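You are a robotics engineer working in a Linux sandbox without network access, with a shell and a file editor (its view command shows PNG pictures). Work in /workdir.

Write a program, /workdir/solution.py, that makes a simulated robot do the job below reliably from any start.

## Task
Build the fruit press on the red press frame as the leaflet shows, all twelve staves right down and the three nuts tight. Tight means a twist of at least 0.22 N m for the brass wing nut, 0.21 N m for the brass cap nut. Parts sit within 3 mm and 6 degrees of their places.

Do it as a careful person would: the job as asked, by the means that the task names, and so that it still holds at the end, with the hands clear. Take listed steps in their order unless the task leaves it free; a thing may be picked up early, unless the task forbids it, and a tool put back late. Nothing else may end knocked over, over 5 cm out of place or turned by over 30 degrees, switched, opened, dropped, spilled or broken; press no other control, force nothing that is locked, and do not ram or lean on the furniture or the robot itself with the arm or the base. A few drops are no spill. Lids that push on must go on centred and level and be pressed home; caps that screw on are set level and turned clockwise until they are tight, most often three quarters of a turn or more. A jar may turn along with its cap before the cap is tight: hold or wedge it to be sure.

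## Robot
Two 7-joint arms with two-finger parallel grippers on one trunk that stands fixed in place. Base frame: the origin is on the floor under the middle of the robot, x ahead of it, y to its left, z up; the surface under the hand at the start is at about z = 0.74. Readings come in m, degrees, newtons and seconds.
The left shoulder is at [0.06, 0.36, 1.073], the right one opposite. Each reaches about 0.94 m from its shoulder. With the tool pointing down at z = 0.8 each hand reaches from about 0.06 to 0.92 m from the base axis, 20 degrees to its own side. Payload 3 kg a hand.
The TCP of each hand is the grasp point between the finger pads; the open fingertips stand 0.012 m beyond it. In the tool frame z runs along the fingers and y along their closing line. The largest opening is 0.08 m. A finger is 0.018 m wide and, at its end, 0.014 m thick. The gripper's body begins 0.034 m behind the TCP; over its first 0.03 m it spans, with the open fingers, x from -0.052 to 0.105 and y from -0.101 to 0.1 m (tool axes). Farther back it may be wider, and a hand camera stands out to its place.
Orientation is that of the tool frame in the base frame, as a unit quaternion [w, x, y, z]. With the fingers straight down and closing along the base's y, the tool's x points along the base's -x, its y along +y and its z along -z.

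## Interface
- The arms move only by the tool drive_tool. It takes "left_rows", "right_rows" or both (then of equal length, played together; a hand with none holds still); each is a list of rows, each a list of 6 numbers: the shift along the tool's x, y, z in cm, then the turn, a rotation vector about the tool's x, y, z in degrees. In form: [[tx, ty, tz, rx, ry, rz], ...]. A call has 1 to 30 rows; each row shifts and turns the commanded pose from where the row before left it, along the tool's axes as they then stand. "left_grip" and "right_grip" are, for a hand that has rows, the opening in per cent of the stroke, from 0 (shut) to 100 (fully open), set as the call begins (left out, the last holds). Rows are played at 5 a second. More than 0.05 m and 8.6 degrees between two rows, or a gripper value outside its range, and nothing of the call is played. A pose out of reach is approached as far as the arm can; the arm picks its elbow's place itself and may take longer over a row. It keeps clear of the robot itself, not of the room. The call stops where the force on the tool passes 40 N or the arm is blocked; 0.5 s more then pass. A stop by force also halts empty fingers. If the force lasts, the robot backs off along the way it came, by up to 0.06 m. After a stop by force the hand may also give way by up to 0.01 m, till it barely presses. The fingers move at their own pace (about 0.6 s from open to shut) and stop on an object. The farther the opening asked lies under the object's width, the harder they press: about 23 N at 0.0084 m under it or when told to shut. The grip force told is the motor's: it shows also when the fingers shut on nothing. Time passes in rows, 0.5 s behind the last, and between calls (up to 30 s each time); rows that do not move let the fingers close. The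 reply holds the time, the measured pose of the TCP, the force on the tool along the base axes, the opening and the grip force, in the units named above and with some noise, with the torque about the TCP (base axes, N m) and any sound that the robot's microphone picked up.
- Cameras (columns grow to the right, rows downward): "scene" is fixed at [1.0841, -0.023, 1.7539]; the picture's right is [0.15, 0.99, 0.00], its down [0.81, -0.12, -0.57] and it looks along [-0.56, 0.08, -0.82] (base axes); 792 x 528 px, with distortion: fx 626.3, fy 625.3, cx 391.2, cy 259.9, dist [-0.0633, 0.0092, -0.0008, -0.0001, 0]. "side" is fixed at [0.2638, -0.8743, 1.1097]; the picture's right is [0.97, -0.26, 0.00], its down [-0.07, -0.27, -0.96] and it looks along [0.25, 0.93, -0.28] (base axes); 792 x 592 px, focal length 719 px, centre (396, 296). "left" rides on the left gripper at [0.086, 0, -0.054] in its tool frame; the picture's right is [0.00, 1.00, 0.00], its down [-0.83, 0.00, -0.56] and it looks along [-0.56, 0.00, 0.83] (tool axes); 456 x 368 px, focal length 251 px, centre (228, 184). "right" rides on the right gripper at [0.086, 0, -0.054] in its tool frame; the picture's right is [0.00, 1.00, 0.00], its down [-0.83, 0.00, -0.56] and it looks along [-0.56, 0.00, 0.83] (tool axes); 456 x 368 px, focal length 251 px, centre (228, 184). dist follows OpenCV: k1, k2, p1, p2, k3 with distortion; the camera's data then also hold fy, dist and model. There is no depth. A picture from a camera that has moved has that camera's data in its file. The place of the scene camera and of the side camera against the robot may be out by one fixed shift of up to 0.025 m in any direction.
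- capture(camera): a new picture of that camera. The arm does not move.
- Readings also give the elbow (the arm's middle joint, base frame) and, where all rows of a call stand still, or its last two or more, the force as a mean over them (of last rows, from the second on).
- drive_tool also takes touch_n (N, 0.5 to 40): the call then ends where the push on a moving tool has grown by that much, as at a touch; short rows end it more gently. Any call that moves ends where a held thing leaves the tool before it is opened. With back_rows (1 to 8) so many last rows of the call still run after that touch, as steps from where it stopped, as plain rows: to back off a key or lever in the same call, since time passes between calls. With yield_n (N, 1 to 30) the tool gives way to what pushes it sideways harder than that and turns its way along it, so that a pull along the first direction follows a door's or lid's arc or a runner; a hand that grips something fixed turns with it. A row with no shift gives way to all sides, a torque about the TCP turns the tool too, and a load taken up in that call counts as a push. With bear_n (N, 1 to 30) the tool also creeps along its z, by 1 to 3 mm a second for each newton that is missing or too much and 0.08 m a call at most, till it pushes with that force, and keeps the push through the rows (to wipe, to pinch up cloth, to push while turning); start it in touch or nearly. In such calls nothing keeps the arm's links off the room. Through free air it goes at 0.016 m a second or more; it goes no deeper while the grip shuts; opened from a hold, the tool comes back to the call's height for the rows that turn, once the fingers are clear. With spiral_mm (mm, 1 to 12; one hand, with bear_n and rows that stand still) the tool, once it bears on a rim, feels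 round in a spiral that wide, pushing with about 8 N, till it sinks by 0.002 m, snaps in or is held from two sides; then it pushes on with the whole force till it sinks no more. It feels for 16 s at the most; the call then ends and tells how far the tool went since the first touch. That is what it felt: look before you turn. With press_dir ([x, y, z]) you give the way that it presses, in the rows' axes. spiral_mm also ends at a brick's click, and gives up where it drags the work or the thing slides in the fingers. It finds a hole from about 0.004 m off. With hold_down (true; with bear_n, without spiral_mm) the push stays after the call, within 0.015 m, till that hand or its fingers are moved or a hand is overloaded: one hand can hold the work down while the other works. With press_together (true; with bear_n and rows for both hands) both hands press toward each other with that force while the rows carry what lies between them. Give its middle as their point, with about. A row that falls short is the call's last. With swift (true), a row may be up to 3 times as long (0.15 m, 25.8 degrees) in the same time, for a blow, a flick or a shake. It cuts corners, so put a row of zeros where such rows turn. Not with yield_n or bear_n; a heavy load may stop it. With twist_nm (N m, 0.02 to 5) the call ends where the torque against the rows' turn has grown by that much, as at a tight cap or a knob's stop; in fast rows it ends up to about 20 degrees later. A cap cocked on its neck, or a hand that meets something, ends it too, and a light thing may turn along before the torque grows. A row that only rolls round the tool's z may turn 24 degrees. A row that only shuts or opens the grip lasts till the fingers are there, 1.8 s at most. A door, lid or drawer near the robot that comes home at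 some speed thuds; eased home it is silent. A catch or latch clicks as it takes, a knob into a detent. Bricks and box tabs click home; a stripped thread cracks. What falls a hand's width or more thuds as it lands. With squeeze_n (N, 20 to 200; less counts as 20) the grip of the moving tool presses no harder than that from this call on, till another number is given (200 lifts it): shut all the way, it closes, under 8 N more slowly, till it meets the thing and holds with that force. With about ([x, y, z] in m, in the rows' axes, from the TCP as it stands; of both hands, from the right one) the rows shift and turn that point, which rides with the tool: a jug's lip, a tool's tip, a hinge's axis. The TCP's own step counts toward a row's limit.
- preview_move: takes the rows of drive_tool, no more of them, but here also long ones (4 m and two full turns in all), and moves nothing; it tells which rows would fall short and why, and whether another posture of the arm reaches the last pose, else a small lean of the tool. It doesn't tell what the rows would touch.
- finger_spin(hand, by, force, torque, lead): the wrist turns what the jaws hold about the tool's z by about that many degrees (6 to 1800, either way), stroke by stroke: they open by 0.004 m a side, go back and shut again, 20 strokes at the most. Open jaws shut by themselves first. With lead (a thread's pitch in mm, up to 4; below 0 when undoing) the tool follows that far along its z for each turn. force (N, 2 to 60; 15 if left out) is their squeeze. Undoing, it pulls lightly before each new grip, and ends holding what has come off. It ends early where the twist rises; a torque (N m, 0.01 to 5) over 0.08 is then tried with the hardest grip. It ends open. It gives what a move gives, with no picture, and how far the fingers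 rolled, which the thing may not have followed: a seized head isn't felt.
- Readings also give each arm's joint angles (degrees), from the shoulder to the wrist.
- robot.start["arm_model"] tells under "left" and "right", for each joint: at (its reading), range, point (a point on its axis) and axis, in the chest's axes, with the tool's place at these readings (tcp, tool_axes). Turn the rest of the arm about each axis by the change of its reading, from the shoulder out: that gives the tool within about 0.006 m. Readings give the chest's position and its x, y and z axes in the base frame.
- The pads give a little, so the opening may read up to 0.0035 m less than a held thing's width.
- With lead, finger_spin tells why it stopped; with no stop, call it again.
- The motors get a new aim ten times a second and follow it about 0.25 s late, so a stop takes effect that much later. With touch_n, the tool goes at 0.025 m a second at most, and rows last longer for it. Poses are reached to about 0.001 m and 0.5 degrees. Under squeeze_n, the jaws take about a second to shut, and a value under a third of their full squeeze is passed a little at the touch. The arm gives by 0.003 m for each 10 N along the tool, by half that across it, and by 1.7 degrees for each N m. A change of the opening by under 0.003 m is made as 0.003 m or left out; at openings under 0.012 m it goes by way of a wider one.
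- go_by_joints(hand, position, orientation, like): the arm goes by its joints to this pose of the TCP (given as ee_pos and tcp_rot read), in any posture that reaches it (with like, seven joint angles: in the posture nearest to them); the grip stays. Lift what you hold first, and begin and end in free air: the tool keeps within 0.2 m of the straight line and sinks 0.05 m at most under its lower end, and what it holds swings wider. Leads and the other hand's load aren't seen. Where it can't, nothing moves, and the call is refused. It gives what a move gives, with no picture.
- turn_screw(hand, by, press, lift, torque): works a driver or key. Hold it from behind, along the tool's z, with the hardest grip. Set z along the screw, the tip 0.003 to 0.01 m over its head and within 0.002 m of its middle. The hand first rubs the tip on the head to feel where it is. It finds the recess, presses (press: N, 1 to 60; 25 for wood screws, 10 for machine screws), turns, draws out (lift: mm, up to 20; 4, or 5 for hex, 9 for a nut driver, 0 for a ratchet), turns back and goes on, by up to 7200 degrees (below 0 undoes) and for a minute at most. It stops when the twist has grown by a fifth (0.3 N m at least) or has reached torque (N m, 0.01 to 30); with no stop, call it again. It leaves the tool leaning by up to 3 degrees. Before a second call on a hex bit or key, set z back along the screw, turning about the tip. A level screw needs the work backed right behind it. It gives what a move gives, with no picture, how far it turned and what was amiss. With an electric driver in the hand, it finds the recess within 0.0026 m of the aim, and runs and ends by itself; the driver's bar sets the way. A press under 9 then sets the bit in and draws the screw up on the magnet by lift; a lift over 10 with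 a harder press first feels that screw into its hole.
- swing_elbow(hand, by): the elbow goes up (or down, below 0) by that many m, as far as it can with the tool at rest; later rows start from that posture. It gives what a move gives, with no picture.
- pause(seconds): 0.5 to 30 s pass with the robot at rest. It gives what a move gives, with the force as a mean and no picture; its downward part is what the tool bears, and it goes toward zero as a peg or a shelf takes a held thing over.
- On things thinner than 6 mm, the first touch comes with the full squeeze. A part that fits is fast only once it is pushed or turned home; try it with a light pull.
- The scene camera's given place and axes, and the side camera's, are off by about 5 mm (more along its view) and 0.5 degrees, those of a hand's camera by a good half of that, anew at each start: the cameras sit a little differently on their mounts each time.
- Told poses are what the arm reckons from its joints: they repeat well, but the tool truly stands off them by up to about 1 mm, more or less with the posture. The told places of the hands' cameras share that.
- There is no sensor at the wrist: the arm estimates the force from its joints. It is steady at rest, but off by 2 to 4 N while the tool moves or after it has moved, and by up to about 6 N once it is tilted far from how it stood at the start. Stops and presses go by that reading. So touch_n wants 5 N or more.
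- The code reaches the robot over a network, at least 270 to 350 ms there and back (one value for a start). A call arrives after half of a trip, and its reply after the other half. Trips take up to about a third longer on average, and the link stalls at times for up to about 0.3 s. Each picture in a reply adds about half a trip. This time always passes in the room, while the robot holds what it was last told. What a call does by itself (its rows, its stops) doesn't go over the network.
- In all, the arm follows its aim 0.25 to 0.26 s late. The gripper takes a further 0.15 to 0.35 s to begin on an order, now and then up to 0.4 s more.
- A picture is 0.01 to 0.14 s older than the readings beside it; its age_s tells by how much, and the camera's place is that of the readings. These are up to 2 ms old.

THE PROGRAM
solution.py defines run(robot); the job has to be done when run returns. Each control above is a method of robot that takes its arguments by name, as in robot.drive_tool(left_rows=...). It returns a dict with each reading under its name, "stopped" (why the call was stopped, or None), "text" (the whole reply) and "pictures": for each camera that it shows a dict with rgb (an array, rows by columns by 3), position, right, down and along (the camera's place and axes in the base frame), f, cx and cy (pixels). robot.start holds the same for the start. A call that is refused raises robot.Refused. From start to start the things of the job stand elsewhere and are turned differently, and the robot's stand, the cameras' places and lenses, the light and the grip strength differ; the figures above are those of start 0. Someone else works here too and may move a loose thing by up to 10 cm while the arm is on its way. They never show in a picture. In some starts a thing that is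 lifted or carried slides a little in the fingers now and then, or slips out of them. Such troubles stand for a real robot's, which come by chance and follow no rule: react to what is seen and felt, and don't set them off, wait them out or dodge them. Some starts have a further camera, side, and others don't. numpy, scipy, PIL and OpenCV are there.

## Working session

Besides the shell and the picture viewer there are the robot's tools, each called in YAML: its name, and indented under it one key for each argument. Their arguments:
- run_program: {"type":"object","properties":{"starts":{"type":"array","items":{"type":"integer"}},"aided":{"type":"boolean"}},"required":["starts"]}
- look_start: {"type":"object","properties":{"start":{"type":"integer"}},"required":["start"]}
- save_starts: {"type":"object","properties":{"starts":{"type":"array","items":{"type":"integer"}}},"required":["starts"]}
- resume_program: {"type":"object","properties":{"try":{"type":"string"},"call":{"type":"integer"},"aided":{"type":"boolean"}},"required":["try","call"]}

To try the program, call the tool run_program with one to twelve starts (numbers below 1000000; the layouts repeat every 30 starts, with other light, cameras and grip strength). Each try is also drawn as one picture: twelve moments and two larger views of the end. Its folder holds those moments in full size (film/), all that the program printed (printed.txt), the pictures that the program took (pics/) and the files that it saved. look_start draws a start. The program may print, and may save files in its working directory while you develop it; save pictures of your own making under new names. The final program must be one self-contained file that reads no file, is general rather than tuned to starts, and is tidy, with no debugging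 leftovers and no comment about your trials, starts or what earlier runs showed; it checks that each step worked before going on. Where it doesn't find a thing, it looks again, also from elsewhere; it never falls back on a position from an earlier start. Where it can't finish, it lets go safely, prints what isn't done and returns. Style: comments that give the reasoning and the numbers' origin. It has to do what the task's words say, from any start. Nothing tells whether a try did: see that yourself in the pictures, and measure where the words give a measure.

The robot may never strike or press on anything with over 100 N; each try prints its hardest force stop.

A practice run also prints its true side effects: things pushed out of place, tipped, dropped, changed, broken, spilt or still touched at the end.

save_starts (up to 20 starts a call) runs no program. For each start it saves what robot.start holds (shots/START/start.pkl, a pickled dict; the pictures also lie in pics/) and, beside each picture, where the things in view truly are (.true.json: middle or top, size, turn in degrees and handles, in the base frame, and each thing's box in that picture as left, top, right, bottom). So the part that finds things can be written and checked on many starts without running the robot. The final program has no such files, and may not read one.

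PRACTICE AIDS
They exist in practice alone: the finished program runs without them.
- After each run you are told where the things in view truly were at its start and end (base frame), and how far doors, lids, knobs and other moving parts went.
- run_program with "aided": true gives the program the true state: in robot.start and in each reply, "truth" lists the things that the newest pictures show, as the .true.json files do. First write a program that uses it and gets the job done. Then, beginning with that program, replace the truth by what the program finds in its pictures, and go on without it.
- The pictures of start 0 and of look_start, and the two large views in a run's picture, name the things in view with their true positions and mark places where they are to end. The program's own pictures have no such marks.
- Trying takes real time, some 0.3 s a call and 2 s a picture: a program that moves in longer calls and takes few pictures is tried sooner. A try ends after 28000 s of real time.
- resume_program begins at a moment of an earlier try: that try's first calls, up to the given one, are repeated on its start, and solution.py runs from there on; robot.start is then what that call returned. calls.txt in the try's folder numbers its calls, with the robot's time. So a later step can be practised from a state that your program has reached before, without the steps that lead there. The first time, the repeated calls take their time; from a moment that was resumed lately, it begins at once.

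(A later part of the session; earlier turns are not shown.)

```bash
cd /workdir; cat src/a_geometry.py src/b_models.py
```

```text
import dataclasses
import functools
import itertools

import cv2
import numpy as np
from scipy import ndimage
from scipy.spatial.transform import Rotation

MM = 0.001
X, Y, Z = np.eye(3)


# --------------------------------------------------------------------------
# Poses are 4 x 4 matrices; lengths are in metres and angles in degrees.
# --------------------------------------------------------------------------

def shift(x=0.0, y=0.0, z=0.0):
    pose = np.eye(4)
    pose[:3, 3] = x, y, z
    return pose


def turn(rotvec):
    pose = np.eye(4)
    pose[:3, :3] = cv2.Rodrigues(np.radians(np.asarray(rotvec, float)))[0]
    return pose


def flat(x, y, z, yaw=0.0):
    """An upright pose."""
    return shift(x, y, z) @ turn(Z * yaw)


def from_axes(x_axis, y_axis, z_axis, origin):
    u, _, v = np.linalg.svd(np.column_stack([x_axis, y_axis, z_axis]))
    pose = shift(*origin)
    pose[:3, :3] = u @ v
    return pose


def nudge(six):
    """A small pose from three shifts in mm and three turns in degrees."""
    return shift(*(np.asarray(six[:3]) * MM)) @ turn(six[3:6])


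def inv(pose):
    out = np.eye(4)
    out[:3, :3] = pose[:3, :3].T
    out[:3, 3] = -out[:3, :3] @ pose[:3, 3]
    return out


def apply(pose, points):
    return np.asarray(points, float) @ pose[:3, :3].T + pose[:3, 3]


def place_of(pose):
    return pose[:3, 3].copy()


def rotvec_of(pose):
    return Rotation.from_matrix(pose[:3, :3]).as_rotvec(degrees=True)


def yaw_of(pose):
    return float(np.degrees(np.arctan2(pose[1, 0], pose[0, 0])))


def tilt_of(pose):
    return float(np.degrees(np.arccos(np.clip(pose[2, 2], -1, 1))))


def wrap(angle, period=360.0):
    return (angle + period / 2) % period - period / 2


def norm(vector):
    return float(np.linalg.norm(vector))


def unit(vector):
    return np.asarray(vector, float) / norm(vector)


def polygon(radius, corners, start=0.0):
    angles = np.radians(start + np.arange(corners) * 360.0 / corners)
    return radius * np.column_stack([np.cos(angles), np.sin(angles)])


def crosses(normals, offsets, starts, points, eye):
    """Whether the line from each point to the eye runs through one of the convex
    solids, whose planes n.p <= d begin in the lists at starts."""
    rate = (normals @ (eye - points).T).astype(np.float32)
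    rate[rate == 0] = 1e-12
    share = (offsets[:, None] - normals @ points.T).astype(np.float32) / rate
    enter = np.maximum.reduceat(share * (rate < 0), starts)
    leave = np.minimum.reduceat(np.where(rate > 0, share, np.float32(1)), starts)
    return (np.minimum(leave, 1) > np.maximum(enter, 0)).any(axis=0)


class Shape:
    """A part's model, built in mm: the edges that a picture shows of it, and
    the convex solids that hide edges behind them."""

    def __init__(self, step):
        self.step = step
        self.points = np.zeros((0, 3))
        self.tangents = np.zeros((0, 3))
        self.rods = []
        self.solids = []

    def _add(self, points, tangents, at):
        self.points = np.vstack([self.points, apply(at, points * MM)])
        self.tangents = np.vstack([self.tangents, tangents @ at[:3, :3].T])

    def line(self, a, b, at=np.eye(4)):
        a, b = np.asarray(a, float), np.asarray(b, float)
        count = max(1, int(norm(b - a) / self.step + 0.37))
        share = (np.arange(count)[:, None] + 0.5) / count
        self._add(a + share * (b - a), np.tile(unit(b - a), (count, 1)), at)

    def loop(self, outline, z, at=np.eye(4)):
        for a, b in zip(outline, np.roll(outline, -1, axis=0)):
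            self.line([*a, z], [*b, z], at)

    def circle(self, radius, z, at=np.eye(4)):
        ring = polygon(1.0, max(12, int(6.3 * radius / self.step + 0.37)), 5.0)
        zero = np.zeros((len(ring), 1))
        self._add(np.hstack([ring * radius, zero + z]),
                  np.hstack([-ring[:, 1:], ring[:, :1], zero]), at)

    def solid(self, outline, low, high, at=np.eye(4)):
        """A prism over a convex, anticlockwise outline, as planes n.p <= d."""
        outline = np.asarray(outline, float)
        sides = np.roll(outline, -1, axis=0) - outline
        normals = np.column_stack([sides[:, 1], -sides[:, 0], 0 * sides[:, 0]])
        normals /= np.linalg.norm(normals, axis=1, keepdims=True)
        offsets = np.r_[np.sum(normals[:, :2] * outline, axis=1), high, -low] * MM
        normals = np.vstack([normals, Z, -Z]) @ at[:3, :3].T
        corners = np.vstack([np.column_stack([outline, np.full(len(outline), z)])
                             for z in (low, high)])
        self.solids.append((normals, offsets + normals @ at[:3, 3], apply(at, corners * MM)))

    def prism(self, outline, low, high, at=np.eye(4), edges="top side foot"):
        self.solid(outline, low, high, at)
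        if "top" in edges:
            self.loop(outline, high, at)
        if "foot" in edges:
            self.loop(outline, low, at)
        if "side" in edges:
            for corner in outline:
                self.line([*corner, low], [*corner, high], at)

    def box(self, x, y, z, at=np.eye(4), edges="top side foot"):
        self.prism(rectangle(x, y), *z, at, edges)

    def rod(self, radius, low, high, at=np.eye(4), edges="top side foot"):
        """A cylinder; its outline depends on where it is seen from."""
        self.solid(polygon(radius * 0.985, 16), low, high, at)
        if "top" in edges:
            self.circle(radius, high, at)
        if "foot" in edges:
            self.circle(radius, low, at)
        if "side" in edges:
            count = max(2, int((high - low) / self.step + 0.37))
            heights = low + (np.arange(count) + 0.5) / count * (high - low)
            self.rods.append((at, radius * MM, heights * MM))

    def edges_from(self, eye):
        """Points and directions of all edges, seen from eye (in the part's frame)."""
        points, tangents = [self.points], [self.tangents]
        for at, radius, heights in self.rods:
            ex, ey, _ = apply(inv(at), eye)
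            spread = np.arccos(min(1.0, radius / max(np.hypot(ex, ey), 1e-9)))
            for angle in np.arctan2(ey, ex) + np.array([spread, -spread]):
                foot = radius * np.array([np.cos(angle), np.sin(angle), 0.0])
                points.append(apply(at, foot + heights[:, None] * Z))
                tangents.append(np.tile(at[:3, 2], (len(heights), 1)))
        return np.vstack(points), np.vstack(tangents)

    def hides(self, points, eye):
        """Which points have one of the solids between them and the eye. The solids
        count as 0.15 mm smaller, so that none hides its own edges."""
        hidden = np.zeros(len(points), bool)
        if self.solids:
            low, high = self.bounds()
            near = crosses(np.vstack([np.eye(3), -np.eye(3)]), np.r_[high, -low], [0], points, eye)
            normals, offsets, starts = self.planes()
            if near.any():
                hidden[near] = crosses(normals, offsets - 0.15 * MM, starts, points[near], eye)
        return hidden

    @functools.cache
    def corners(self):
        return np.vstack([corners for _, _, corners in self.solids])

    @functools.cache
    def bounds(self):
        return self.corners().min(axis=0), self.corners().max(axis=0)

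    @functools.cache
    def planes(self):
        """All solids' planes in one list, and where each solid's begin in it."""
        normals, offsets, _ = zip(*self.solids)
        return np.vstack(normals), np.concatenate(offsets), np.cumsum([0, *map(len, offsets)])[:-1]


def rectangle(x, y):
    return np.array([(x[0], y[0]), (x[1], y[0]), (x[1], y[1]), (x[0], y[1])], float)


def both(half):
    return -half, half


def at_mm(x=0.0, y=0.0, z=0.0):
    return shift(x * MM, y * MM, z * MM)


# --------------------------------------------------------------------------
# The parts. Sizes (mm) are measured on the parts themselves; each part's
# frame has its origin in the middle of its foot and z up, as it is built in.
# --------------------------------------------------------------------------

POST_Y, POST_SHOULDER, POST_TOP = 125.0, 184.0, 217.0
TRAY_FLOOR, PIN_X, PIN_TOP = 45.0, 86.0, 59.0
RACK_Y, RACK_X, RACK_PITCH, RACK_FLOOR, RACK_TOP = 215.0, -25.0, 46.0, 4.0, 23.7
CAGE_TOP, SLOT_RADIUS = 88.0, 66.0
STAVE_LENGTH = 120.0
BAR_FOOT, BAR_TOP, SQUARE_FOOT, SQUARE_TOP, SPINDLE_TOP = 42.0, 57.5, 121.0, 131.0, 143.5
COLLAR_TOP, HANDLE_TOP, CAP_TOP = 8.0, 12.0, 24.0
HUB_RADIUS, WING_TIP_X, WING_TIP_Z = 8.5, 20.8, 15.1
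FINGERTIP = 12.3    # beyond the TCP


def frame_shape():
    shape = Shape(5.0)
    shape.solid(polygon(103.0, 24), 36.0, TRAY_FLOOR)
    shape.circle(104.0, 55.8)
    shape.circle(100.6, 55.8)
    shape.circle(100.6, TRAY_FLOOR)
    for k in range(24):
        shape.box((100.8, 103.0), both(13.4), (36.0, 55.8), turn(Z * 15 * k), "")
    shape.box((-135.5, -100.0), both(18.7), (39.0, 53.5), edges="")     # spout
    shape.box(both(25.0), both(146.5), (0.0, 8.5), edges="top")
    shape.box((-72.0, 112.0), both(20.0), (0.0, 8.5), edges="")
    for side in (-1, 1):
        post, pin = at_mm(y=side * POST_Y), at_mm(x=side * PIN_X)
        shape.rod(7.85, 8.5, POST_SHOULDER - 2, post, "top side")
        shape.rod(3.6, POST_SHOULDER - 2, POST_TOP - 0.5, post, "")
        shape.circle(3.0, POST_TOP, post)
        shape.rod(4.0, TRAY_FLOOR, PIN_TOP - 2.6, pin, "side")
        shape.circle(2.0, PIN_TOP, pin)
    return shape


def rack_shape():
    shape = Shape(6.0)
    shape.box(both(132.0), both(25.0), (0.0, RACK_TOP), edges="top side")
    return shape


def stave_shape():
    """x is across its thickness. Both ends are chamfered by 1.8 mm."""
    shape = Shape(3.0)
    shape.box(both(5.0), both(13.0), (3.0, STAVE_LENGTH - 3.0), edges="side")
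    shape.box(both(3.2), both(11.2), (0.0, STAVE_LENGTH), edges="top foot")
    return shape


def cage_shape():
    """Two twelve-sided double hoops on six straps, with the two lugs along y."""
    shape = Shape(5.0)
    spread = np.tan(np.radians(15))

    def wall(inner, outer):
        return [(inner, -inner * spread), (outer, -outer * spread),
                (outer, outer * spread), (inner, inner * spread)]

    for k, (low, high) in itertools.product(range(12), ((0.0, 14.2), (70.1, CAGE_TOP))):
        side = turn(Z * (15 + 30 * k))
        shape.solid(wall(72.0, 73.5), low, high, side)
        shape.solid(wall(58.5, 60.0), low, high, side)
        shape.solid([(62.0, -2.4), (74.5, -5.4), (74.5, 5.4), (62.0, 2.4)], low, high - 2,
                    turn(Z * 30 * k))
        for radius, z in itertools.product((58.5, 73.5), (low, high)):
            half = radius * spread - 2.0
            shape.line((radius, -half, z), (radius, half, z), side)
    for k in range(6):
        shape.box((74.7, 77.3), both(3.9), (0.0, 84.0), turn(Z * 60 * k), "side")
    for angle in (90, -90):
        shape.box((74.0, 96.9), both(10.8), (0.0, 4.0), turn(Z * angle), "top")
        shape.circle(4.5, 4.0, turn(Z * angle) @ at_mm(x=PIN_X))
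    return shape


def head_shape():
    """The bar (along x) with its spindle and pressing plate."""
    shape = Shape(4.0)
    shape.box(both(140.0), both(14.0), (BAR_FOOT, BAR_TOP))
    for side in (-1, 1):
        shape.circle(4.5, BAR_TOP, at_mm(x=side * POST_Y))
    shape.rod(55.0, 0.0, 12.6, edges="top foot")
    shape.rod(12.0, 12.6, BAR_FOOT, edges="")
    shape.rod(13.0, BAR_TOP, 65.3, edges="top side")
    shape.rod(7.0, 65.3, SQUARE_FOOT, edges="side")
    shape.step = 2.0
    shape.box(both(5.0), both(5.0), (SQUARE_FOOT, SQUARE_TOP), edges="top side")
    shape.rod(3.6, SQUARE_TOP, SPINDLE_TOP - 0.5, edges="")
    shape.circle(3.0, SPINDLE_TOP)
    return shape


def collar_shape():
    shape = Shape(1.5)
    shape.rod(12.0, 0.0, COLLAR_TOP)
    shape.circle(4.0, COLLAR_TOP)
    return shape


def wing_nut_shape():
    """The wings stand out along x."""
    shape = Shape(1.5)
    shape.rod(HUB_RADIUS, 0.0, 13.1)
    shape.circle(4.1, 13.1)
    shape.circle(4.1, 0.0)
    wing = np.array([(8.0, 3.5), (15.2, 6.4), (WING_TIP_X, WING_TIP_Z), (18.8, 23.6),
                     (13.0, 22.7), (8.0, 14.7)])
    for angle in (0, 180):
        shape.prism(wing, -2.0, 2.0, turn(Z * angle) @ turn(X * 90), "top foot")
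    return shape


def handle_shape():
    shape = Shape(2.5)
    shape.box(both(14.0), both(14.0), (0.0, HANDLE_TOP), edges="top side")
    shape.loop(rectangle(both(5.5), both(5.5)), HANDLE_TOP)
    for k in range(4):
        arm = turn(Z * 90 * k)
        shape.rod(6.2, 14.0, 56.0, arm @ at_mm(z=6.0) @ turn(Y * 90), "side")
        shape.box((56.0, 60.0), both(3.0), (3.0, 9.0), arm, "")
    return shape


def cap_nut_shape():
    """A ten-sided knob, with corners on x, over a round foot."""
    shape = Shape(1.5)
    shape.prism(polygon(13.9, 10), 15.5, CAP_TOP - 0.3, edges="top")
    shape.rod(11.0, 0.0, 11.0, edges="side foot")
    shape.rod(12.0, 11.0, 15.5, edges="")
    return shape


def leaflet_shape():
    """The board: its foot edge lies along y, and it leans back toward x."""
    shape = Shape(8.0)
    shape.box((0.0, 3.0), both(210.0), (0.0, 305.0), turn(Y * 30), "")
    corners = [(0, -210, 0), (0, 210, 0), (0, 210, 305), (0, -210, 305)]
    for a, b in zip(corners, corners[1:] + corners[:1]):
        shape.line(a, b, turn(Y * 30))
    shape.box((0.0, 160.0), both(210.0), (0.0, 3.0), edges="")
    return shape


def pedestal_shape():
    """An arm's foot, from its shoulder."""
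    shape = Shape(8.0)
    shape.rod(95.0, -340.0, 70.0, edges="")
    return shape


def pad_shape(gap):
    """The edges of the black pads that a hand's camera sees, in the tool's
    frame. Their places are known, so they tell where that camera sits."""
    shape = Shape(1.0)
    for side in (-1, 1):
        at = at_mm(y=side * gap / MM / 2)
        shape.line((8.7, side * 2, -5.45), (8.7, side * 8, -5.45), at)
        shape.line((-8.7, side * 2, -5.55), (-8.7, side * 7, -5.55), at)
        shape.line((8.7, side * 9.47, -4.5), (8.7, side * 9.47, 7.5), at)
        shape.line((8.8, side * 14.4, -4.5), (8.8, side * 14.3, 7.5), at)
        shape.line((7.5, side * 1.5, 10.55), (7.5, side * 8, 10.55), at)
    return shape


@functools.lru_cache(maxsize=32)
def finger_shape(gap):
    """What both fingers hide, in the tool's frame, with a little to spare."""
    shape = Shape(1.0)
    for angle in (0, 180):
        at = turn(Z * angle) @ at_mm(y=gap / MM / 2)
        shape.box(both(9.5), (-1.6, 15.2), (-6.2, FINGERTIP), at, "")
        shank = [(8.0, -5.0), (8.0, -45.0), (28.0, -45.0), (28.0, -30.0), (15.5, -5.0)]
        shape.solid(shank, -11.5, 11.5, at @ turn(Z * 90) @ turn(X * 90))
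    return shape


def box_skin(x, y, z, step=8.0):
    """Points (m) over the faces of a box (mm)."""
    axes = [np.linspace(low, high, int(np.ceil((high - low) / step)) + 1) for low, high in (x, y, z)]
    grid = np.stack(np.meshgrid(*axes, indexing="ij"), axis=-1)
    outer = np.ones(grid.shape[:3], bool)
    outer[1:-1, 1:-1, 1:-1] = False
    return grid[outer] * MM


def hand_skin(side):
    """The hand behind the fingers: its slim body, the lump opposite the camera,
    the camera on its stalk, and the round last link, whose button block stands
    out aslant toward the arm's own side (1 left, -1 right)."""
    link = [np.column_stack([polygon(45 * MM, 30), np.full(30, z * MM)]) for z in range(-160, -99, 10)]
    block = apply(turn(Z * (180 - 45 * side)), box_skin((40, 89), both(25), (-152, -106)))
    return np.vstack([
        box_skin(both(20), both(101), (-44, -34)), box_skin(both(24), both(102), (-80, -46)),
        box_skin(both(28), both(102), (-130, -84), 10), box_skin((-52, -24), both(20), (-96, -45)),
        box_skin((68, 106), both(18), (-74, -35)), box_skin((30, 68), both(8), (-100, -66)), block, *link])


@functools.lru_cache(maxsize=32)
def finger_skin(gap):
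    half = gap / MM / 2
    one = np.vstack([box_skin(both(9), (half, half + 14.4), (-6, FINGERTIP), 5),
                     box_skin(both(10.5), (half + 8, half + 20), (-18, -6), 6),
                     box_skin(both(10.5), (half + 8, half + 27), (-34, -18), 8)])
    return np.vstack([one, one * (1, -1, 1)])


@functools.cache
def shape_skin(shape):
    """Points over a part, to keep it clear of the others while it is carried."""
    points = np.vstack([shape.corners(), shape.points])
    _, first = np.unique(np.round(points / (6 * MM)), axis=0, return_index=True)
    return points[first]


SHAPES = {"frame": frame_shape(), "rack": rack_shape(), "leaflet": leaflet_shape(),
          "cage": cage_shape(), "stave": stave_shape(), "head": head_shape(),
          "collar": collar_shape(), "wing nut": wing_nut_shape(), "handle": handle_shape(),
          "cap nut": cap_nut_shape(), "pedestal": pedestal_shape()}


class Thing:
    """Something on the table: its kind, where it is thought to be, and its state."""

    def __init__(self, kind, pose, state="loose"):
        self.kind, self.pose, self.state = kind, pose, state
        self.shape = SHAPES[kind]


def clearance(points, radii, things, enough=0.03):
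    """The least distance from these balls to the things, up to enough. Taken to
    the solids' face planes, it errs on the safe side near corners."""
    least = enough
    for thing in things:
        corners = apply(thing.pose, thing.shape.corners())
        near = points[:, 2] - radii < corners[:, 2].max() + least
        if near.any():
            near[near] = np.maximum(corners.min(axis=0) - points[near],
                                    points[near] - corners.max(axis=0)).max(axis=1) - radii[near] < least
        if near.any():
            normals, offsets, starts = thing.shape.planes()
            gaps = np.maximum.reduceat(normals @ apply(inv(thing.pose), points[near]).T - offsets[:, None], starts)
            least = min(least, float((gaps.min(axis=0) - radii[near]).min()))
    return least
```

```bash
cd /workdir; cat src/c_vision.py src/d_arm.py
```

```text
# --------------------------------------------------------------------------
# Seeing. Colour tells roughly where a part is; the edges of its model, fitted
# to those of the picture, then give its pose to a fraction of a pixel.
# --------------------------------------------------------------------------

def ramp(value, start, full):
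    return np.clip((value - start) / (full - start), 0.0, 1.0)


class View:
    """A picture of a hand's camera, with the tool's pose at that moment."""

    def __init__(self, picture, arm):
        self.arm, self.tool, self.gap = arm, arm.pose.copy(), arm.gap
        self.fingers = finger_shape(round(arm.gap, 4))
        self.image = cv2.GaussianBlur(picture["rgb"].astype(np.float32), (0, 0), 0.6)
        # Pixel centres lie half a pixel off the corner-based cx and cy.
        self.lens = np.array([[picture["f"], 0, picture["cx"] - 0.5],
                              [0, picture["f"], picture["cy"] - 0.5], [0, 0, 1]])

    @property
    def camera(self):
        return self.tool @ self.arm.mount

    def pixels(self, points):
        """Where points of the camera's frame fall in the picture."""
        return points[..., :2] / np.maximum(points[..., 2:], 0.005) * self.lens[0, 0] + self.lens[:2, 2]

    def shows(self, points):
        rows, columns = self.image.shape[:2]
        spots = self.pixels(points)
        return (points[:, 2] > 0.02) & (spots > 4).all(axis=1) & (spots < (columns - 5, rows - 5)).all(axis=1)

    def blockers(self, things):
        """The fingers and the things, as shapes with poses in the camera's frame."""
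        return [(self.fingers, inv(self.arm.mount))] + [
            (thing.shape, inv(self.camera) @ thing.pose) for thing in things]

    def open_to(self, points, blockers):
        """Which points of the camera's frame the picture shows unhidden."""
        seen = self.shows(points)
        for shape, pose in blockers:
            if seen.any():
                local = inv(pose)
                seen[seen] = ~shape.hides(apply(local, points[seen]), place_of(local))
        return seen

    def sees(self, thing, others):
        """The share of a thing that nothing else hides, less for a far one."""
        points = apply(inv(self.camera) @ thing.pose, shape_skin(thing.shape))
        return self.open_to(points, self.blockers(others)).mean() / norm(points.mean(axis=0))

    def edges(self, shape, pose, blockers):
        """The visible edge points of a shape at a pose in the camera's frame,
        with their edges' directions."""
        points, tangents = shape.edges_from(place_of(inv(pose)))
        seen = self.open_to(apply(pose, points), [(shape, pose), *blockers])
        return points[seen], tangents[seen]

    def across(self, points, tangents):
        """Pixels of edge points of the camera's frame, and the normals there."""
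        spots = self.pixels(points)
        along = self.pixels(points + tangents * 1e-4) - spots
        along /= np.linalg.norm(along, axis=-1, keepdims=True) + 1e-12
        return spots, along[..., ::-1] * (1, -1)

    def search(self, spots, normals, reach):
        """Along each normal: the offset of the best step in colour, and its size."""
        offsets = np.arange(-reach - 1, reach + 1.01, 0.5)
        line = spots[:, None] + offsets[:, None] * normals[:, None]
        along = (normals[:, ::-1] * (1, -1))[:, None]
        profile = sum(cv2.remap(self.image, (line + k * along).astype(np.float32), None,
                                cv2.INTER_CUBIC, borderMode=cv2.BORDER_REPLICATE)
                      for k in (-1, 0, 1)) / 3
        slope = np.linalg.norm(profile[:, 2:] - profile[:, :-2], axis=2)
        before, here, after = slope[:, :-2], slope[:, 1:-1], slope[:, 2:]
        peak = (here >= before) & (here > after) & (here > 3.0)
        offset = offsets[2:-2] + peak * 0.25 * (before - after) / np.minimum(before - 2 * here + after, -1e-6)
        merit = peak * np.sqrt(here) * np.exp(-0.5 * (offset / (0.6 * reach)) ** 2)
        best = np.arange(len(spots)), merit.argmax(axis=1)
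        return offset[best], here[best] * peak[best]

    def grain(self):
        """The direction of the colour steps at each pixel, as a doubled angle so
        that dark-to-light and light-to-dark agree. Steps under 5 levels fade."""
        right, down = (cv2.Sobel(self.image, cv2.CV_32F, *order) / 8 for order in ((1, 0), (0, 1)))
        xx, yy, xy = (product.sum(axis=2) for product in (right * right, down * down, right * down))
        return cv2.GaussianBlur(np.dstack([xx - yy, 2 * xy]) / (xx + yy + 25.0)[..., None], (0, 0), 0.8)

    def scan(self, shape, pose, offsets, blockers):
        """How well a shape's edges agree with the picture's when it is moved by
        each of the offsets, all in the camera's frame: a sum, and of how many."""
        points, tangents = self.edges(shape, pose, blockers)
        if len(points) == 0:
            return np.zeros(len(offsets)), 0
        keep = slice(None, None, len(points) // 160 + 1)
        points, tangents = apply(pose, points[keep]), tangents[keep] @ pose[:3, :3].T
        nx, ny = self.across(points, tangents)[1].T
        found = cv2.remap(self.grain, self.pixels(points + offsets[:, None]).astype(np.float32), None,
                          cv2.INTER_LINEAR)
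        return found[..., 0] @ (nx * nx - ny * ny) + found[..., 1] @ (2 * nx * ny), len(points)

    def cover(self, blockers, margin=3):
        """A mask of the pixels that these shapes take up."""
        mask = np.zeros(self.image.shape[:2], np.uint8)
        for shape, pose in blockers:
            for _, _, corners in shape.solids:
                corners = apply(pose, corners)
                if corners[:, 2].max() > 0.02:
                    spots = np.round(self.pixels(corners)).astype(np.int32)
                    cv2.fillConvexPoly(mask, cv2.convexHull(spots), 1)
        return cv2.dilate(mask, np.ones((margin, margin), np.uint8)) > 0

    def tints(self):
        """How much each pixel looks like each material, from 0 to 1. Exposure and
        cast differ, so the colours are taken against the grey table's: as log
        ratios the paint is 0.7 redder, brass 0.7 and beech 0.3 yellower, steel
        0.5 lighter and the black parts 0.6 or more darker."""
        logs = np.log(self.image + 6.0)
        logs = np.dstack([logs.mean(axis=2), logs[..., 0] - logs[..., 1], logs[..., 1] - logs[..., 2]])
        plain = (np.abs(logs[..., 1:]) < 0.2).all(axis=2) & ~self.cover(self.blockers([]))
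        light, red, yellow = np.moveaxis(logs - np.median(logs[plain | ~plain.any()], axis=0), 2, 0)
        paint, brass = ramp(red, 0.35, 0.55), ramp(yellow, 0.42, 0.58)
        grey = (1 - ramp(red, 0.12, 0.25)) * (1 - ramp(yellow, 0.14, 0.26))
        return {"red": paint, "brass": brass * (1 - paint) * ramp(red, 0.0, 0.08),
                "wood": ramp(yellow, 0.12, 0.22) * (1 - brass) * (1 - paint),
                "black": ramp(-light, 0.15, 0.5) * grey, "white": ramp(light, 0.1, 0.35) * grey}

    def overlap(self, thing, others):
        """How well the pixels of a thing's colour, on it and round it, make up its outline."""
        own = self.cover(self.blockers([thing])[1:], 1)
        around = cv2.dilate(own.astype(np.uint8), np.ones((9, 9), np.uint8)) > 0
        around &= ~self.cover(self.blockers(others))
        tint = self.tints[LOOKS[thing.kind].colour]
        return np.array([(tint * own)[around].sum(), np.maximum(tint, own)[around].sum()])

    def from_above(self, image, corner, step, size):
        """An image of this view, resampled over a level grid of the base frame."""
        pose = inv(self.camera)
        plane = self.lens @ np.column_stack([pose[:3, 0] * step, pose[:3, 1] * step, apply(pose, corner)])
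        return cv2.warpPerspective(image, plane, size, flags=cv2.WARP_INVERSE_MAP | cv2.INTER_LINEAR)


class Fit:
    """Fits models' edges to pictures.

    sights: (view, shape, pose_of, blockers) each, where pose_of(x) is the
    shape's pose in the camera's frame. spreads: how far each number of x (mm or
    degrees) may be expected off 0. reaches: the search's width in each round."""

    def __init__(self, sights, spreads, reaches=(5, 3, 2, 1.5)):
        self.x = np.zeros(len(spreads))
        prior = np.diag(1.0 / np.asarray(spreads, float) ** 2)
        self.doubt, self.match, self.count = np.asarray(spreads, float), 0.0, 0
        for reach in reaches:
            parts = [self.measure(*sight, reach) for sight in sights]
            parts = [part for part in parts if part is not None]
            if not parts:
                return
            miss, slopes, trust = (np.concatenate(column) for column in zip(*parts))
            step = np.zeros(len(self.x))
            for _ in range(8):
                # Cauchy weights; an edge point is good to about half a pixel.
                weight = 4 * trust / (1 + ((miss - slopes @ step) / (0.25 * reach)) ** 2)
                normal = (slopes.T * weight) @ slopes + prior
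                step = np.linalg.solve(normal, (slopes.T * weight) @ miss - prior @ self.x)
            self.x = self.x + step
        self.doubt = np.sqrt(np.diag(np.linalg.inv(normal)))
        self.match = float(np.mean(trust / (1 + ((miss - slopes @ step) / 0.7) ** 4)))
        self.count = len(miss)

    def measure(self, view, shape, pose_of, blockers, reach):
        pose = pose_of(self.x)
        points, tangents = view.edges(shape, pose, blockers)
        if len(points) == 0:
            return None
        points = apply(pose, points)
        spots, normals = view.across(points, tangents @ pose[:3, :3].T)
        miss, size = view.search(spots, normals, reach)
        # How each point's pixel goes along its normal as the point moves.
        pull = np.column_stack([normals, -np.sum(normals * points[:, :2], axis=1) / points[:, 2]])
        pull *= view.lens[0, 0] / points[:, 2:]
        back = inv(pose)
        changes = np.array([pose_of(self.x + 1e-3 * basis) @ back - np.eye(4) for basis in np.eye(len(self.x))])
        lever = pull[:, :, None] * np.column_stack([points, np.ones(len(points))])[:, None]
        slopes = lever.reshape(-1, 12) @ changes[:, :3].reshape(-1, 12).T / 1e-3
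        return miss, slopes, np.minimum(size / 12.0, 1.0)


def lattice(*reaches, step):
    """Offsets out to the given reach along each axis."""
    axes = [np.arange(-round(reach / step), round(reach / step) + 1) * step for reach in reaches]
    return np.stack(np.meshgrid(*axes, indexing="ij"), axis=-1).reshape(-1, len(axes))


def calibrate_on_pads(view):
    """Finds where a camera sits on its hand from the open fingers' pads."""
    pads, pose = pad_shape(view.gap), inv(NOMINAL_MOUNT)
    offsets = lattice(7 * MM, 7 * MM, 15 * MM, step=0.6 * MM)
    rough = NOMINAL_MOUNT @ shift(*-offsets[view.scan(pads, pose, offsets, [])[0].argmax()])
    fit = Fit([(view, pads, lambda x: inv(rough @ at_mm(*x)), [])], [2.0] * 3, (3, 2, 1.5))
    view.arm.mount = rough @ at_mm(*fit.x)
    return fit.match


def ring(radius, z, count=12, start=0.0):
    return np.column_stack([polygon(radius, count, start), np.full(count, z)])


def spread_out(xs, ys, z):
    return np.array([(x, y, z) for x in xs for y in ys], float)


@dataclasses.dataclass
class Looks:
    """How to spot a kind of part: points (mm) that have its colour and points
    just outside it, the steps of the search, and the ways it may rest. Each
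    rest is a pose on the table and the turn after which it looks the same."""
    colour: str
    inside: np.ndarray
    outside: np.ndarray
    step: float
    yaws: range
    rests: tuple
    yaw_step: float = 4.0


UPRIGHT = np.eye(4)
WING_NUT_LYING = at_mm(y=12.0, z=HUB_RADIUS) @ turn(X * 90)
STAVE_LYING = at_mm(x=-STAVE_LENGTH / 2, z=5.0) @ turn(Y * 90)
CROSS = np.vstack([ring(radius, 10, 4) for radius in (10, 25, 38, 50)])
LOOKS = {
    "frame": Looks("red", np.vstack([ring(50, 45, 6), ring(98, 55)]), ring(116, 55, 12, 15), 5, range(1),
                   ((UPRIGHT, 360),), 2.0),
    "leaflet": Looks("white", np.vstack([spread_out([0.58 * z], range(-195, 196, 65), z) for z in (15, 70)]),
                     np.vstack([spread_out([-15], range(-195, 196, 65), 0),
                                *(spread_out([0.58 * z], both(235), z) for z in (10, 40, 70))]),
                     8, range(-20, 21, 4), ((UPRIGHT, 360),), 1.0),
    "cage": Looks("black", np.vstack([ring(66, 82), ring(66, 8)]),
                  np.vstack([ring(95, 88), ring(90, 0), ring(20, 44, 4)]), 6, range(1), ((UPRIGHT, 180),), 2.5),
    "head": Looks("red", spread_out(range(-132, 133, 24), both(7), BAR_TOP),
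                  np.vstack([spread_out((-120, -60, 60, 120), both(27), BAR_TOP),
                             spread_out(both(152), (-7, 0, 7), BAR_TOP)]), 5, range(0, 180, 4), ((UPRIGHT, 180),), 1.0),
    "stave": Looks("wood", spread_out(range(-52, 53, 13), both(7), 10),
                   np.vstack([spread_out((-45, 0, 45), both(24), 5), spread_out(both(70), both(7), 5)]),
                   4, range(0, 180, 8), ((STAVE_LYING, 180),), 2.0),
    "collar": Looks("white", ring(8, 8), np.vstack([ring(18, 4, 8), ring(0, 8, 3)]), 2, range(1), ((UPRIGHT, 1),)),
    "wing nut": Looks("brass", np.vstack([ring(6, 12, 6), ring(12, 12, 8)]), ring(30, 8, 8), 3, range(1),
                      ((WING_NUT_LYING, 360), (UPRIGHT, 180)), 10.0),
    "handle": Looks("black", CROSS, np.vstack([ring(radius, 6, 4, 45) for radius in (35, 50)] + [ring(72, 6, 4)]),
                    3, range(0, 90, 7), ((UPRIGHT, 90),), 2.0),
    "cap nut": Looks("brass", np.vstack([ring(4, 22, 4), ring(10, 20, 8)]), ring(24, 12, 8), 3, range(1),
                     ((UPRIGHT, 36),), 9.0),
}


def spot_by_colour(kind, views, others, middle, reach, count):
    """The likeliest places of a part within reach of middle, as upright poses."""
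    looks = LOOKS[kind]
    step = looks.step * MM
    corner, cells = middle - (reach, reach, 0), int(2 * reach / step) + 1
    rim = int(np.hypot(*looks.outside[:, :2].T).max() / looks.step) + 2
    tints = [(view.tints[looks.colour] * ~view.cover(view.blockers(others))).astype(np.float32) for view in views]

    @functools.cache
    def level(z):
        return sum(view.from_above(tint, corner + (-rim * step, -rim * step, z), step, (cells + 2 * rim,) * 2)
                   for view, tint in zip(views, tints))

    def share(points):
        starts = np.round(points[:, :2] / step).astype(int) + rim
        return sum(level(z)[y:y + cells, x:x + cells] for (x, y), z in zip(starts, points[:, 2])) / len(points)

    scores = np.array([share(apply(turn(Z * yaw), looks.inside * MM)) - share(apply(turn(Z * yaw), looks.outside * MM))
                       for yaw in looks.yaws])
    best = scores.max(axis=0)
    peaks = np.argwhere((best == ndimage.maximum_filter(best, 9)) & (best > 0.15))
    peaks = sorted(peaks, key=lambda cell: -best[tuple(cell)])[:count]
    return [flat(*(corner + (column * step, line * step, 0)), looks.yaws[scores[:, line, column].argmax()])
            for line, column in peaks]


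def refine(thing, views, others, spreads=(5, 5, 0.3, 0.1, 0.1, 6), reaches=(3, 2, 1.5)):
    """Fits a thing's pose to pictures; the spreads are along and about the base's axes."""
    start, middle = thing.pose, shift(*apply(thing.pose, np.mean(thing.shape.bounds(), axis=0)))

    def pose_of(x):
        return middle @ nudge(x) @ inv(middle) @ start

    fit = Fit([(view, thing.shape, lambda x, back=inv(view.camera): back @ pose_of(x), view.blockers(others))
               for view in views], spreads, reaches)
    return pose_of(fit.x), fit


def match_edges(kind, views, others, poses, reach, keep=3):
    """Tries poses, each shifted level by up to reach, and fits the best few. Gives
    the best as a Thing, rated from 0 to 1 by its edges and by its colour."""
    nearest = min(norm(place_of(view.camera) - place_of(poses[0])) for view in views)
    level = lattice(reach, reach, 0, step=max(nearest / views[0].lens[0, 0], reach / 12))
    blockers = [view.blockers(others) for view in views]
    tried = []
    for pose in poses:
        scans = [view.scan(SHAPES[kind], inv(view.camera) @ pose, level @ view.camera[:3, :3], hide)
                 for view, hide in zip(views, blockers)]
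        score = sum(total for total, _ in scans) / (sum(count for _, count in scans) + 10)
        tried.append((score.max(), shift(*level[score.argmax()]) @ pose))
    found = []
    scores = [-1.0] + [score for score, _ in tried] + [-1.0]
    peaks = [item for item, before, after in zip(tried, scores, scores[2:]) if item[0] >= max(before, after)]
    for _, pose in sorted(peaks, key=lambda item: -item[0])[:keep]:
        thing = Thing(kind, pose)
        thing.pose, fit = refine(thing, views, others)
        shared, joined = sum(view.overlap(thing, others) for view in views)
        thing.edges, thing.colour = fit.match * fit.count / (fit.count + 10), shared / (joined + 1)
        thing.rating = (thing.edges + thing.colour) / 2
        found.append(thing)
    return max(found, key=lambda thing: thing.rating)


def find(kind, views, others, middle, reach, count=3):
    """Candidates for a part lying on the table round middle, the best first."""
    looks, found = LOOKS[kind], []
    for spot in spot_by_colour(kind, views, others, middle, reach, count):
        showing = sorted(views, key=lambda view: -view.sees(Thing(kind, spot), others))[:3]
        poses = []
        for rest, period in looks.rests:
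            span = period if len(looks.yaws) == 1 else 2 * looks.yaws.step
            poses += [spot @ turn(Z * yaw) @ rest for yaw in np.arange(-span / 2, span / 2, looks.yaw_step)]
        found.append(match_edges(kind, showing, others, poses, (looks.step + 5) * MM, 6 if kind == "cage" else 3))
    return sorted(found, key=lambda thing: -thing.rating)


# --------------------------------------------------------------------------
# The arms.
# --------------------------------------------------------------------------

FINGERS_DOWN = turn(Y * 180)
# The hand camera's place on the tool by the data sheet; calibration corrects it.
NOMINAL_MOUNT = from_axes(Y, (-0.8268, 0, -0.5625), (-0.5625, 0, 0.8268), (0.086, 0, -0.054))
STROKE = 0.08
STILL = [0.0] * 6


def hand_pose(position, yaw=0.0, pitch=0.0):
    """Fingers down. At yaw 0 the camera is on the robot's side of them; a
    pitch below 0 raises it until, at -34, it looks straight down."""
    return shift(*position) @ turn(Z * yaw) @ turn(Y * -pitch) @ FINGERS_DOWN


def lifted(pose, height):
    return shift(z=height) @ pose


def between(start, end, step, degrees=8.0, extra_turns=0):
    """Poses along a straight line, start left out. The turn is split into a
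    lean and a roll about the tool's z, so the roll can go the long way round."""
    change = inv(start) @ end
    axis = np.cross(Z, change[:3, 2])
    lean = unit(axis) * tilt_of(change) if norm(axis) > 1e-9 else np.zeros(3)
    roll = yaw_of(turn(-lean) @ change) + 360 * extra_turns
    travel = place_of(end) - place_of(start)
    count = max(1, int(np.ceil(max(norm(travel) / step, np.hypot(norm(lean), roll) / degrees))))
    return [shift(*(travel * share)) @ start @ turn(lean * share) @ turn(Z * roll * share)
            for share in np.arange(1, count + 1) / count]


class Arm:
    def __init__(self, robot, side):
        self.robot, self.side = robot, side
        self.sign = 1 if side == "left" else -1
        model = robot.start["arm_model"][side]
        chest = from_axes(*robot.start["chest axes"], robot.start["chest position"])
        self.zero = np.array(model["at"])
        self.limits = np.array(model["range"])
        self.pivots = apply(chest, model["point"])
        self.axes = np.array(model["axis"]) @ chest[:3, :3].T
        self.axes /= np.linalg.norm(self.axes, axis=1, keepdims=True)
        self.zero_pose = chest @ from_axes(*model["tool_axes"], model["tcp"])
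        self.roll_sign = np.sign(self.axes[6] @ self.zero_pose[:3, 2])
        self.skin = hand_skin(self.sign)
        self.mount = NOMINAL_MOUNT
        self.load = None            # the Thing in the fingers
        self.hold = np.eye(4)       # its pose in the tool's frame
        self.read(robot.start)

    def read(self, reply):
        w, x, y, z = reply[self.side + "_tcp_rot"]
        self.pose = shift(*reply[self.side + "_ee_pos"])
        self.pose[:3, :3] = Rotation.from_quat([x, y, z, w]).as_matrix()
        self.joints = np.array(reply[self.side + "_joint angles"])
        self.gap = reply[self.side + "_finger_gap"]
        self.force = np.array(reply[self.side + "_force"])
        self.torque = np.array(reply[self.side + "_ft_torque"])
        self.stopped = reply["stopped"]
        self.reply = reply
        if self.load:
            self.load.pose = self.pose @ self.hold

    # ---- kinematics, to foresee reach, joint ends and the links' whereabouts

    def forward(self, joints):
        """The tool's pose and each joint's point and axis."""
        turns = Rotation.from_rotvec(self.axes * (joints - self.zero)[:, None], degrees=True)
        rotation, origin = np.eye(3), np.zeros(3)
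        pivots, axes = np.zeros((7, 3)), np.zeros((7, 3))
        for k, matrix in enumerate(turns.as_matrix()):
            pivots[k], axes[k] = rotation @ self.pivots[k] + origin, rotation @ self.axes[k]
            rotation = rotation @ matrix
            origin = pivots[k] - rotation @ self.pivots[k]
        moved = shift(*origin)
        moved[:3, :3] = rotation
        return moved @ self.zero_pose, pivots, axes

    def solve(self, goal, joints, rounds=6, tidy=0.0):
        """Joint angles near the given ones that reach goal, or None. With
        tidy the elbow is also drawn toward the upright plane of the arm."""
        for _ in range(rounds):
            pose, pivots, axes = self.forward(joints)
            error = np.r_[place_of(goal) - place_of(pose), 0.3 * np.radians(rotvec_of(goal @ inv(pose)))]
            if norm(error) < 0.0005 and tidy * abs(joints[2]) < 0.5:
                break
            jacobian = np.vstack([np.cross(axes, place_of(pose) - pivots).T, 0.3 * axes.T])
            inverse = jacobian.T @ np.linalg.inv(jacobian @ jacobian.T + 1e-4 * np.eye(6))
            wish = -tidy * joints * (np.arange(7) == 2)
            step = np.degrees(inverse @ error) + wish - inverse @ jacobian @ wish
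            joints = joints + step * min(1.0, 25.0 / max(np.abs(step).max(), 1e-9))
        return joints if norm(error) < 0.002 else None

    def slack(self, joints):
        """Degrees to the nearest joint end. An all but straight elbow counts as one."""
        if joints is None:
            return -1.0
        return float(min((joints - self.limits[:, 0]).min(), (self.limits[:, 1] - joints).min() + 2,
                         joints[3] - 36.0))

    def natural(self, pose):
        """The elbow-up joint angles for a pose, the wrist's roll nearest its
        middle; None if there are none with 6 degrees to spare."""
        out = place_of(pose) - self.pivots[0]
        guess = np.array([-self.sign * np.degrees(np.arctan2(out[1], out[0])), 15, 0, 120, 0, 50, 0.0])
        start = self.forward(guess)[0]
        for waypoint in between(start, pose, 0.15, 30.0):
            guess = self.solve(waypoint, guess, 8, 0.5)
            if guess is None:
                return None
        middle = self.limits[6].mean()
        guess[6] = middle + wrap(guess[6] - middle)
        return guess if self.slack(guess) > 6.0 else None

    def balls(self, pose, joints, gap, loaded=True):
        """Hand, fingers, wrist, forearm and load as points with radii."""
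        _, pivots, axes = self.forward(joints)
        wrist, elbow = pivots[5], pivots[3]
        # The forearm holds the wrist from the right, with a dome on that side.
        dome = -0.06 * np.sign(self.axes[5, 1]) * axes[5]
        links = np.array([apply(pose, Z * -0.2), apply(pose, Z * -0.25), (apply(pose, Z * -0.21) + wrist) / 2,
                          wrist, wrist + dome, wrist + dome + 0.25 * (elbow - wrist),
                          wrist + 0.6 * (elbow - wrist), elbow])
        skin = [self.skin, finger_skin(round(gap, 3))]
        if self.load and loaded:
            skin.append(apply(self.hold, shape_skin(self.load.shape)))
        skin = apply(pose, np.vstack(skin))
        return np.vstack([skin, links]), np.r_[np.zeros(len(skin)), 0.048, 0.048, 0.052, 0.054, 0.054, 0.06, 0.07, 0.08]

    # ---- motion

    def drive(self, rows, opening=None, **options):
        """Plays rows, 30 to a call; tells whether they ran to their end."""
        if opening is not None:
            options[self.side + "_grip"] = float(np.clip(100 * opening / STROKE, 0, 100))
        for first in range(0, len(rows), 30):
            part = [[float(value) for value in row] for row in rows[first:first + 30]]
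            self.read(self.robot.drive_tool(**{self.side + "_rows": part}, **options))
            if self.stopped:
                return False
        return True

    def follow(self, poses, opening=None, rest=2, **options):
        """Moves through poses, then rests: the arm is 0.25 s behind its aim."""
        steps = [inv(a) @ b for a, b in zip([self.pose] + poses, poses)]
        rows = [[*(place_of(step) * 100), *rotvec_of(step)] for step in steps]
        return self.drive(rows + [STILL] * rest, opening, **options)

    def slide(self, vector, step=0.01, opening=None, rest=2, **options):
        """Shifts the commanded pose by a vector of the base frame."""
        count = max(1, int(np.ceil(norm(vector) / step)))
        row = [*(self.pose[:3, :3].T @ vector * 100 / count), 0, 0, 0]
        return self.drive([row] * count + [STILL] * rest, opening, **options)

    def set_grip(self, opening, **options):
        """The fingers need up to 0.75 s to start and 0.6 s to travel."""
        self.drive([STILL] * 5, opening, **options)

    def look(self):
        picture = self.robot.capture(camera=self.side)["pictures"][self.side]
        return View(picture, self)
```

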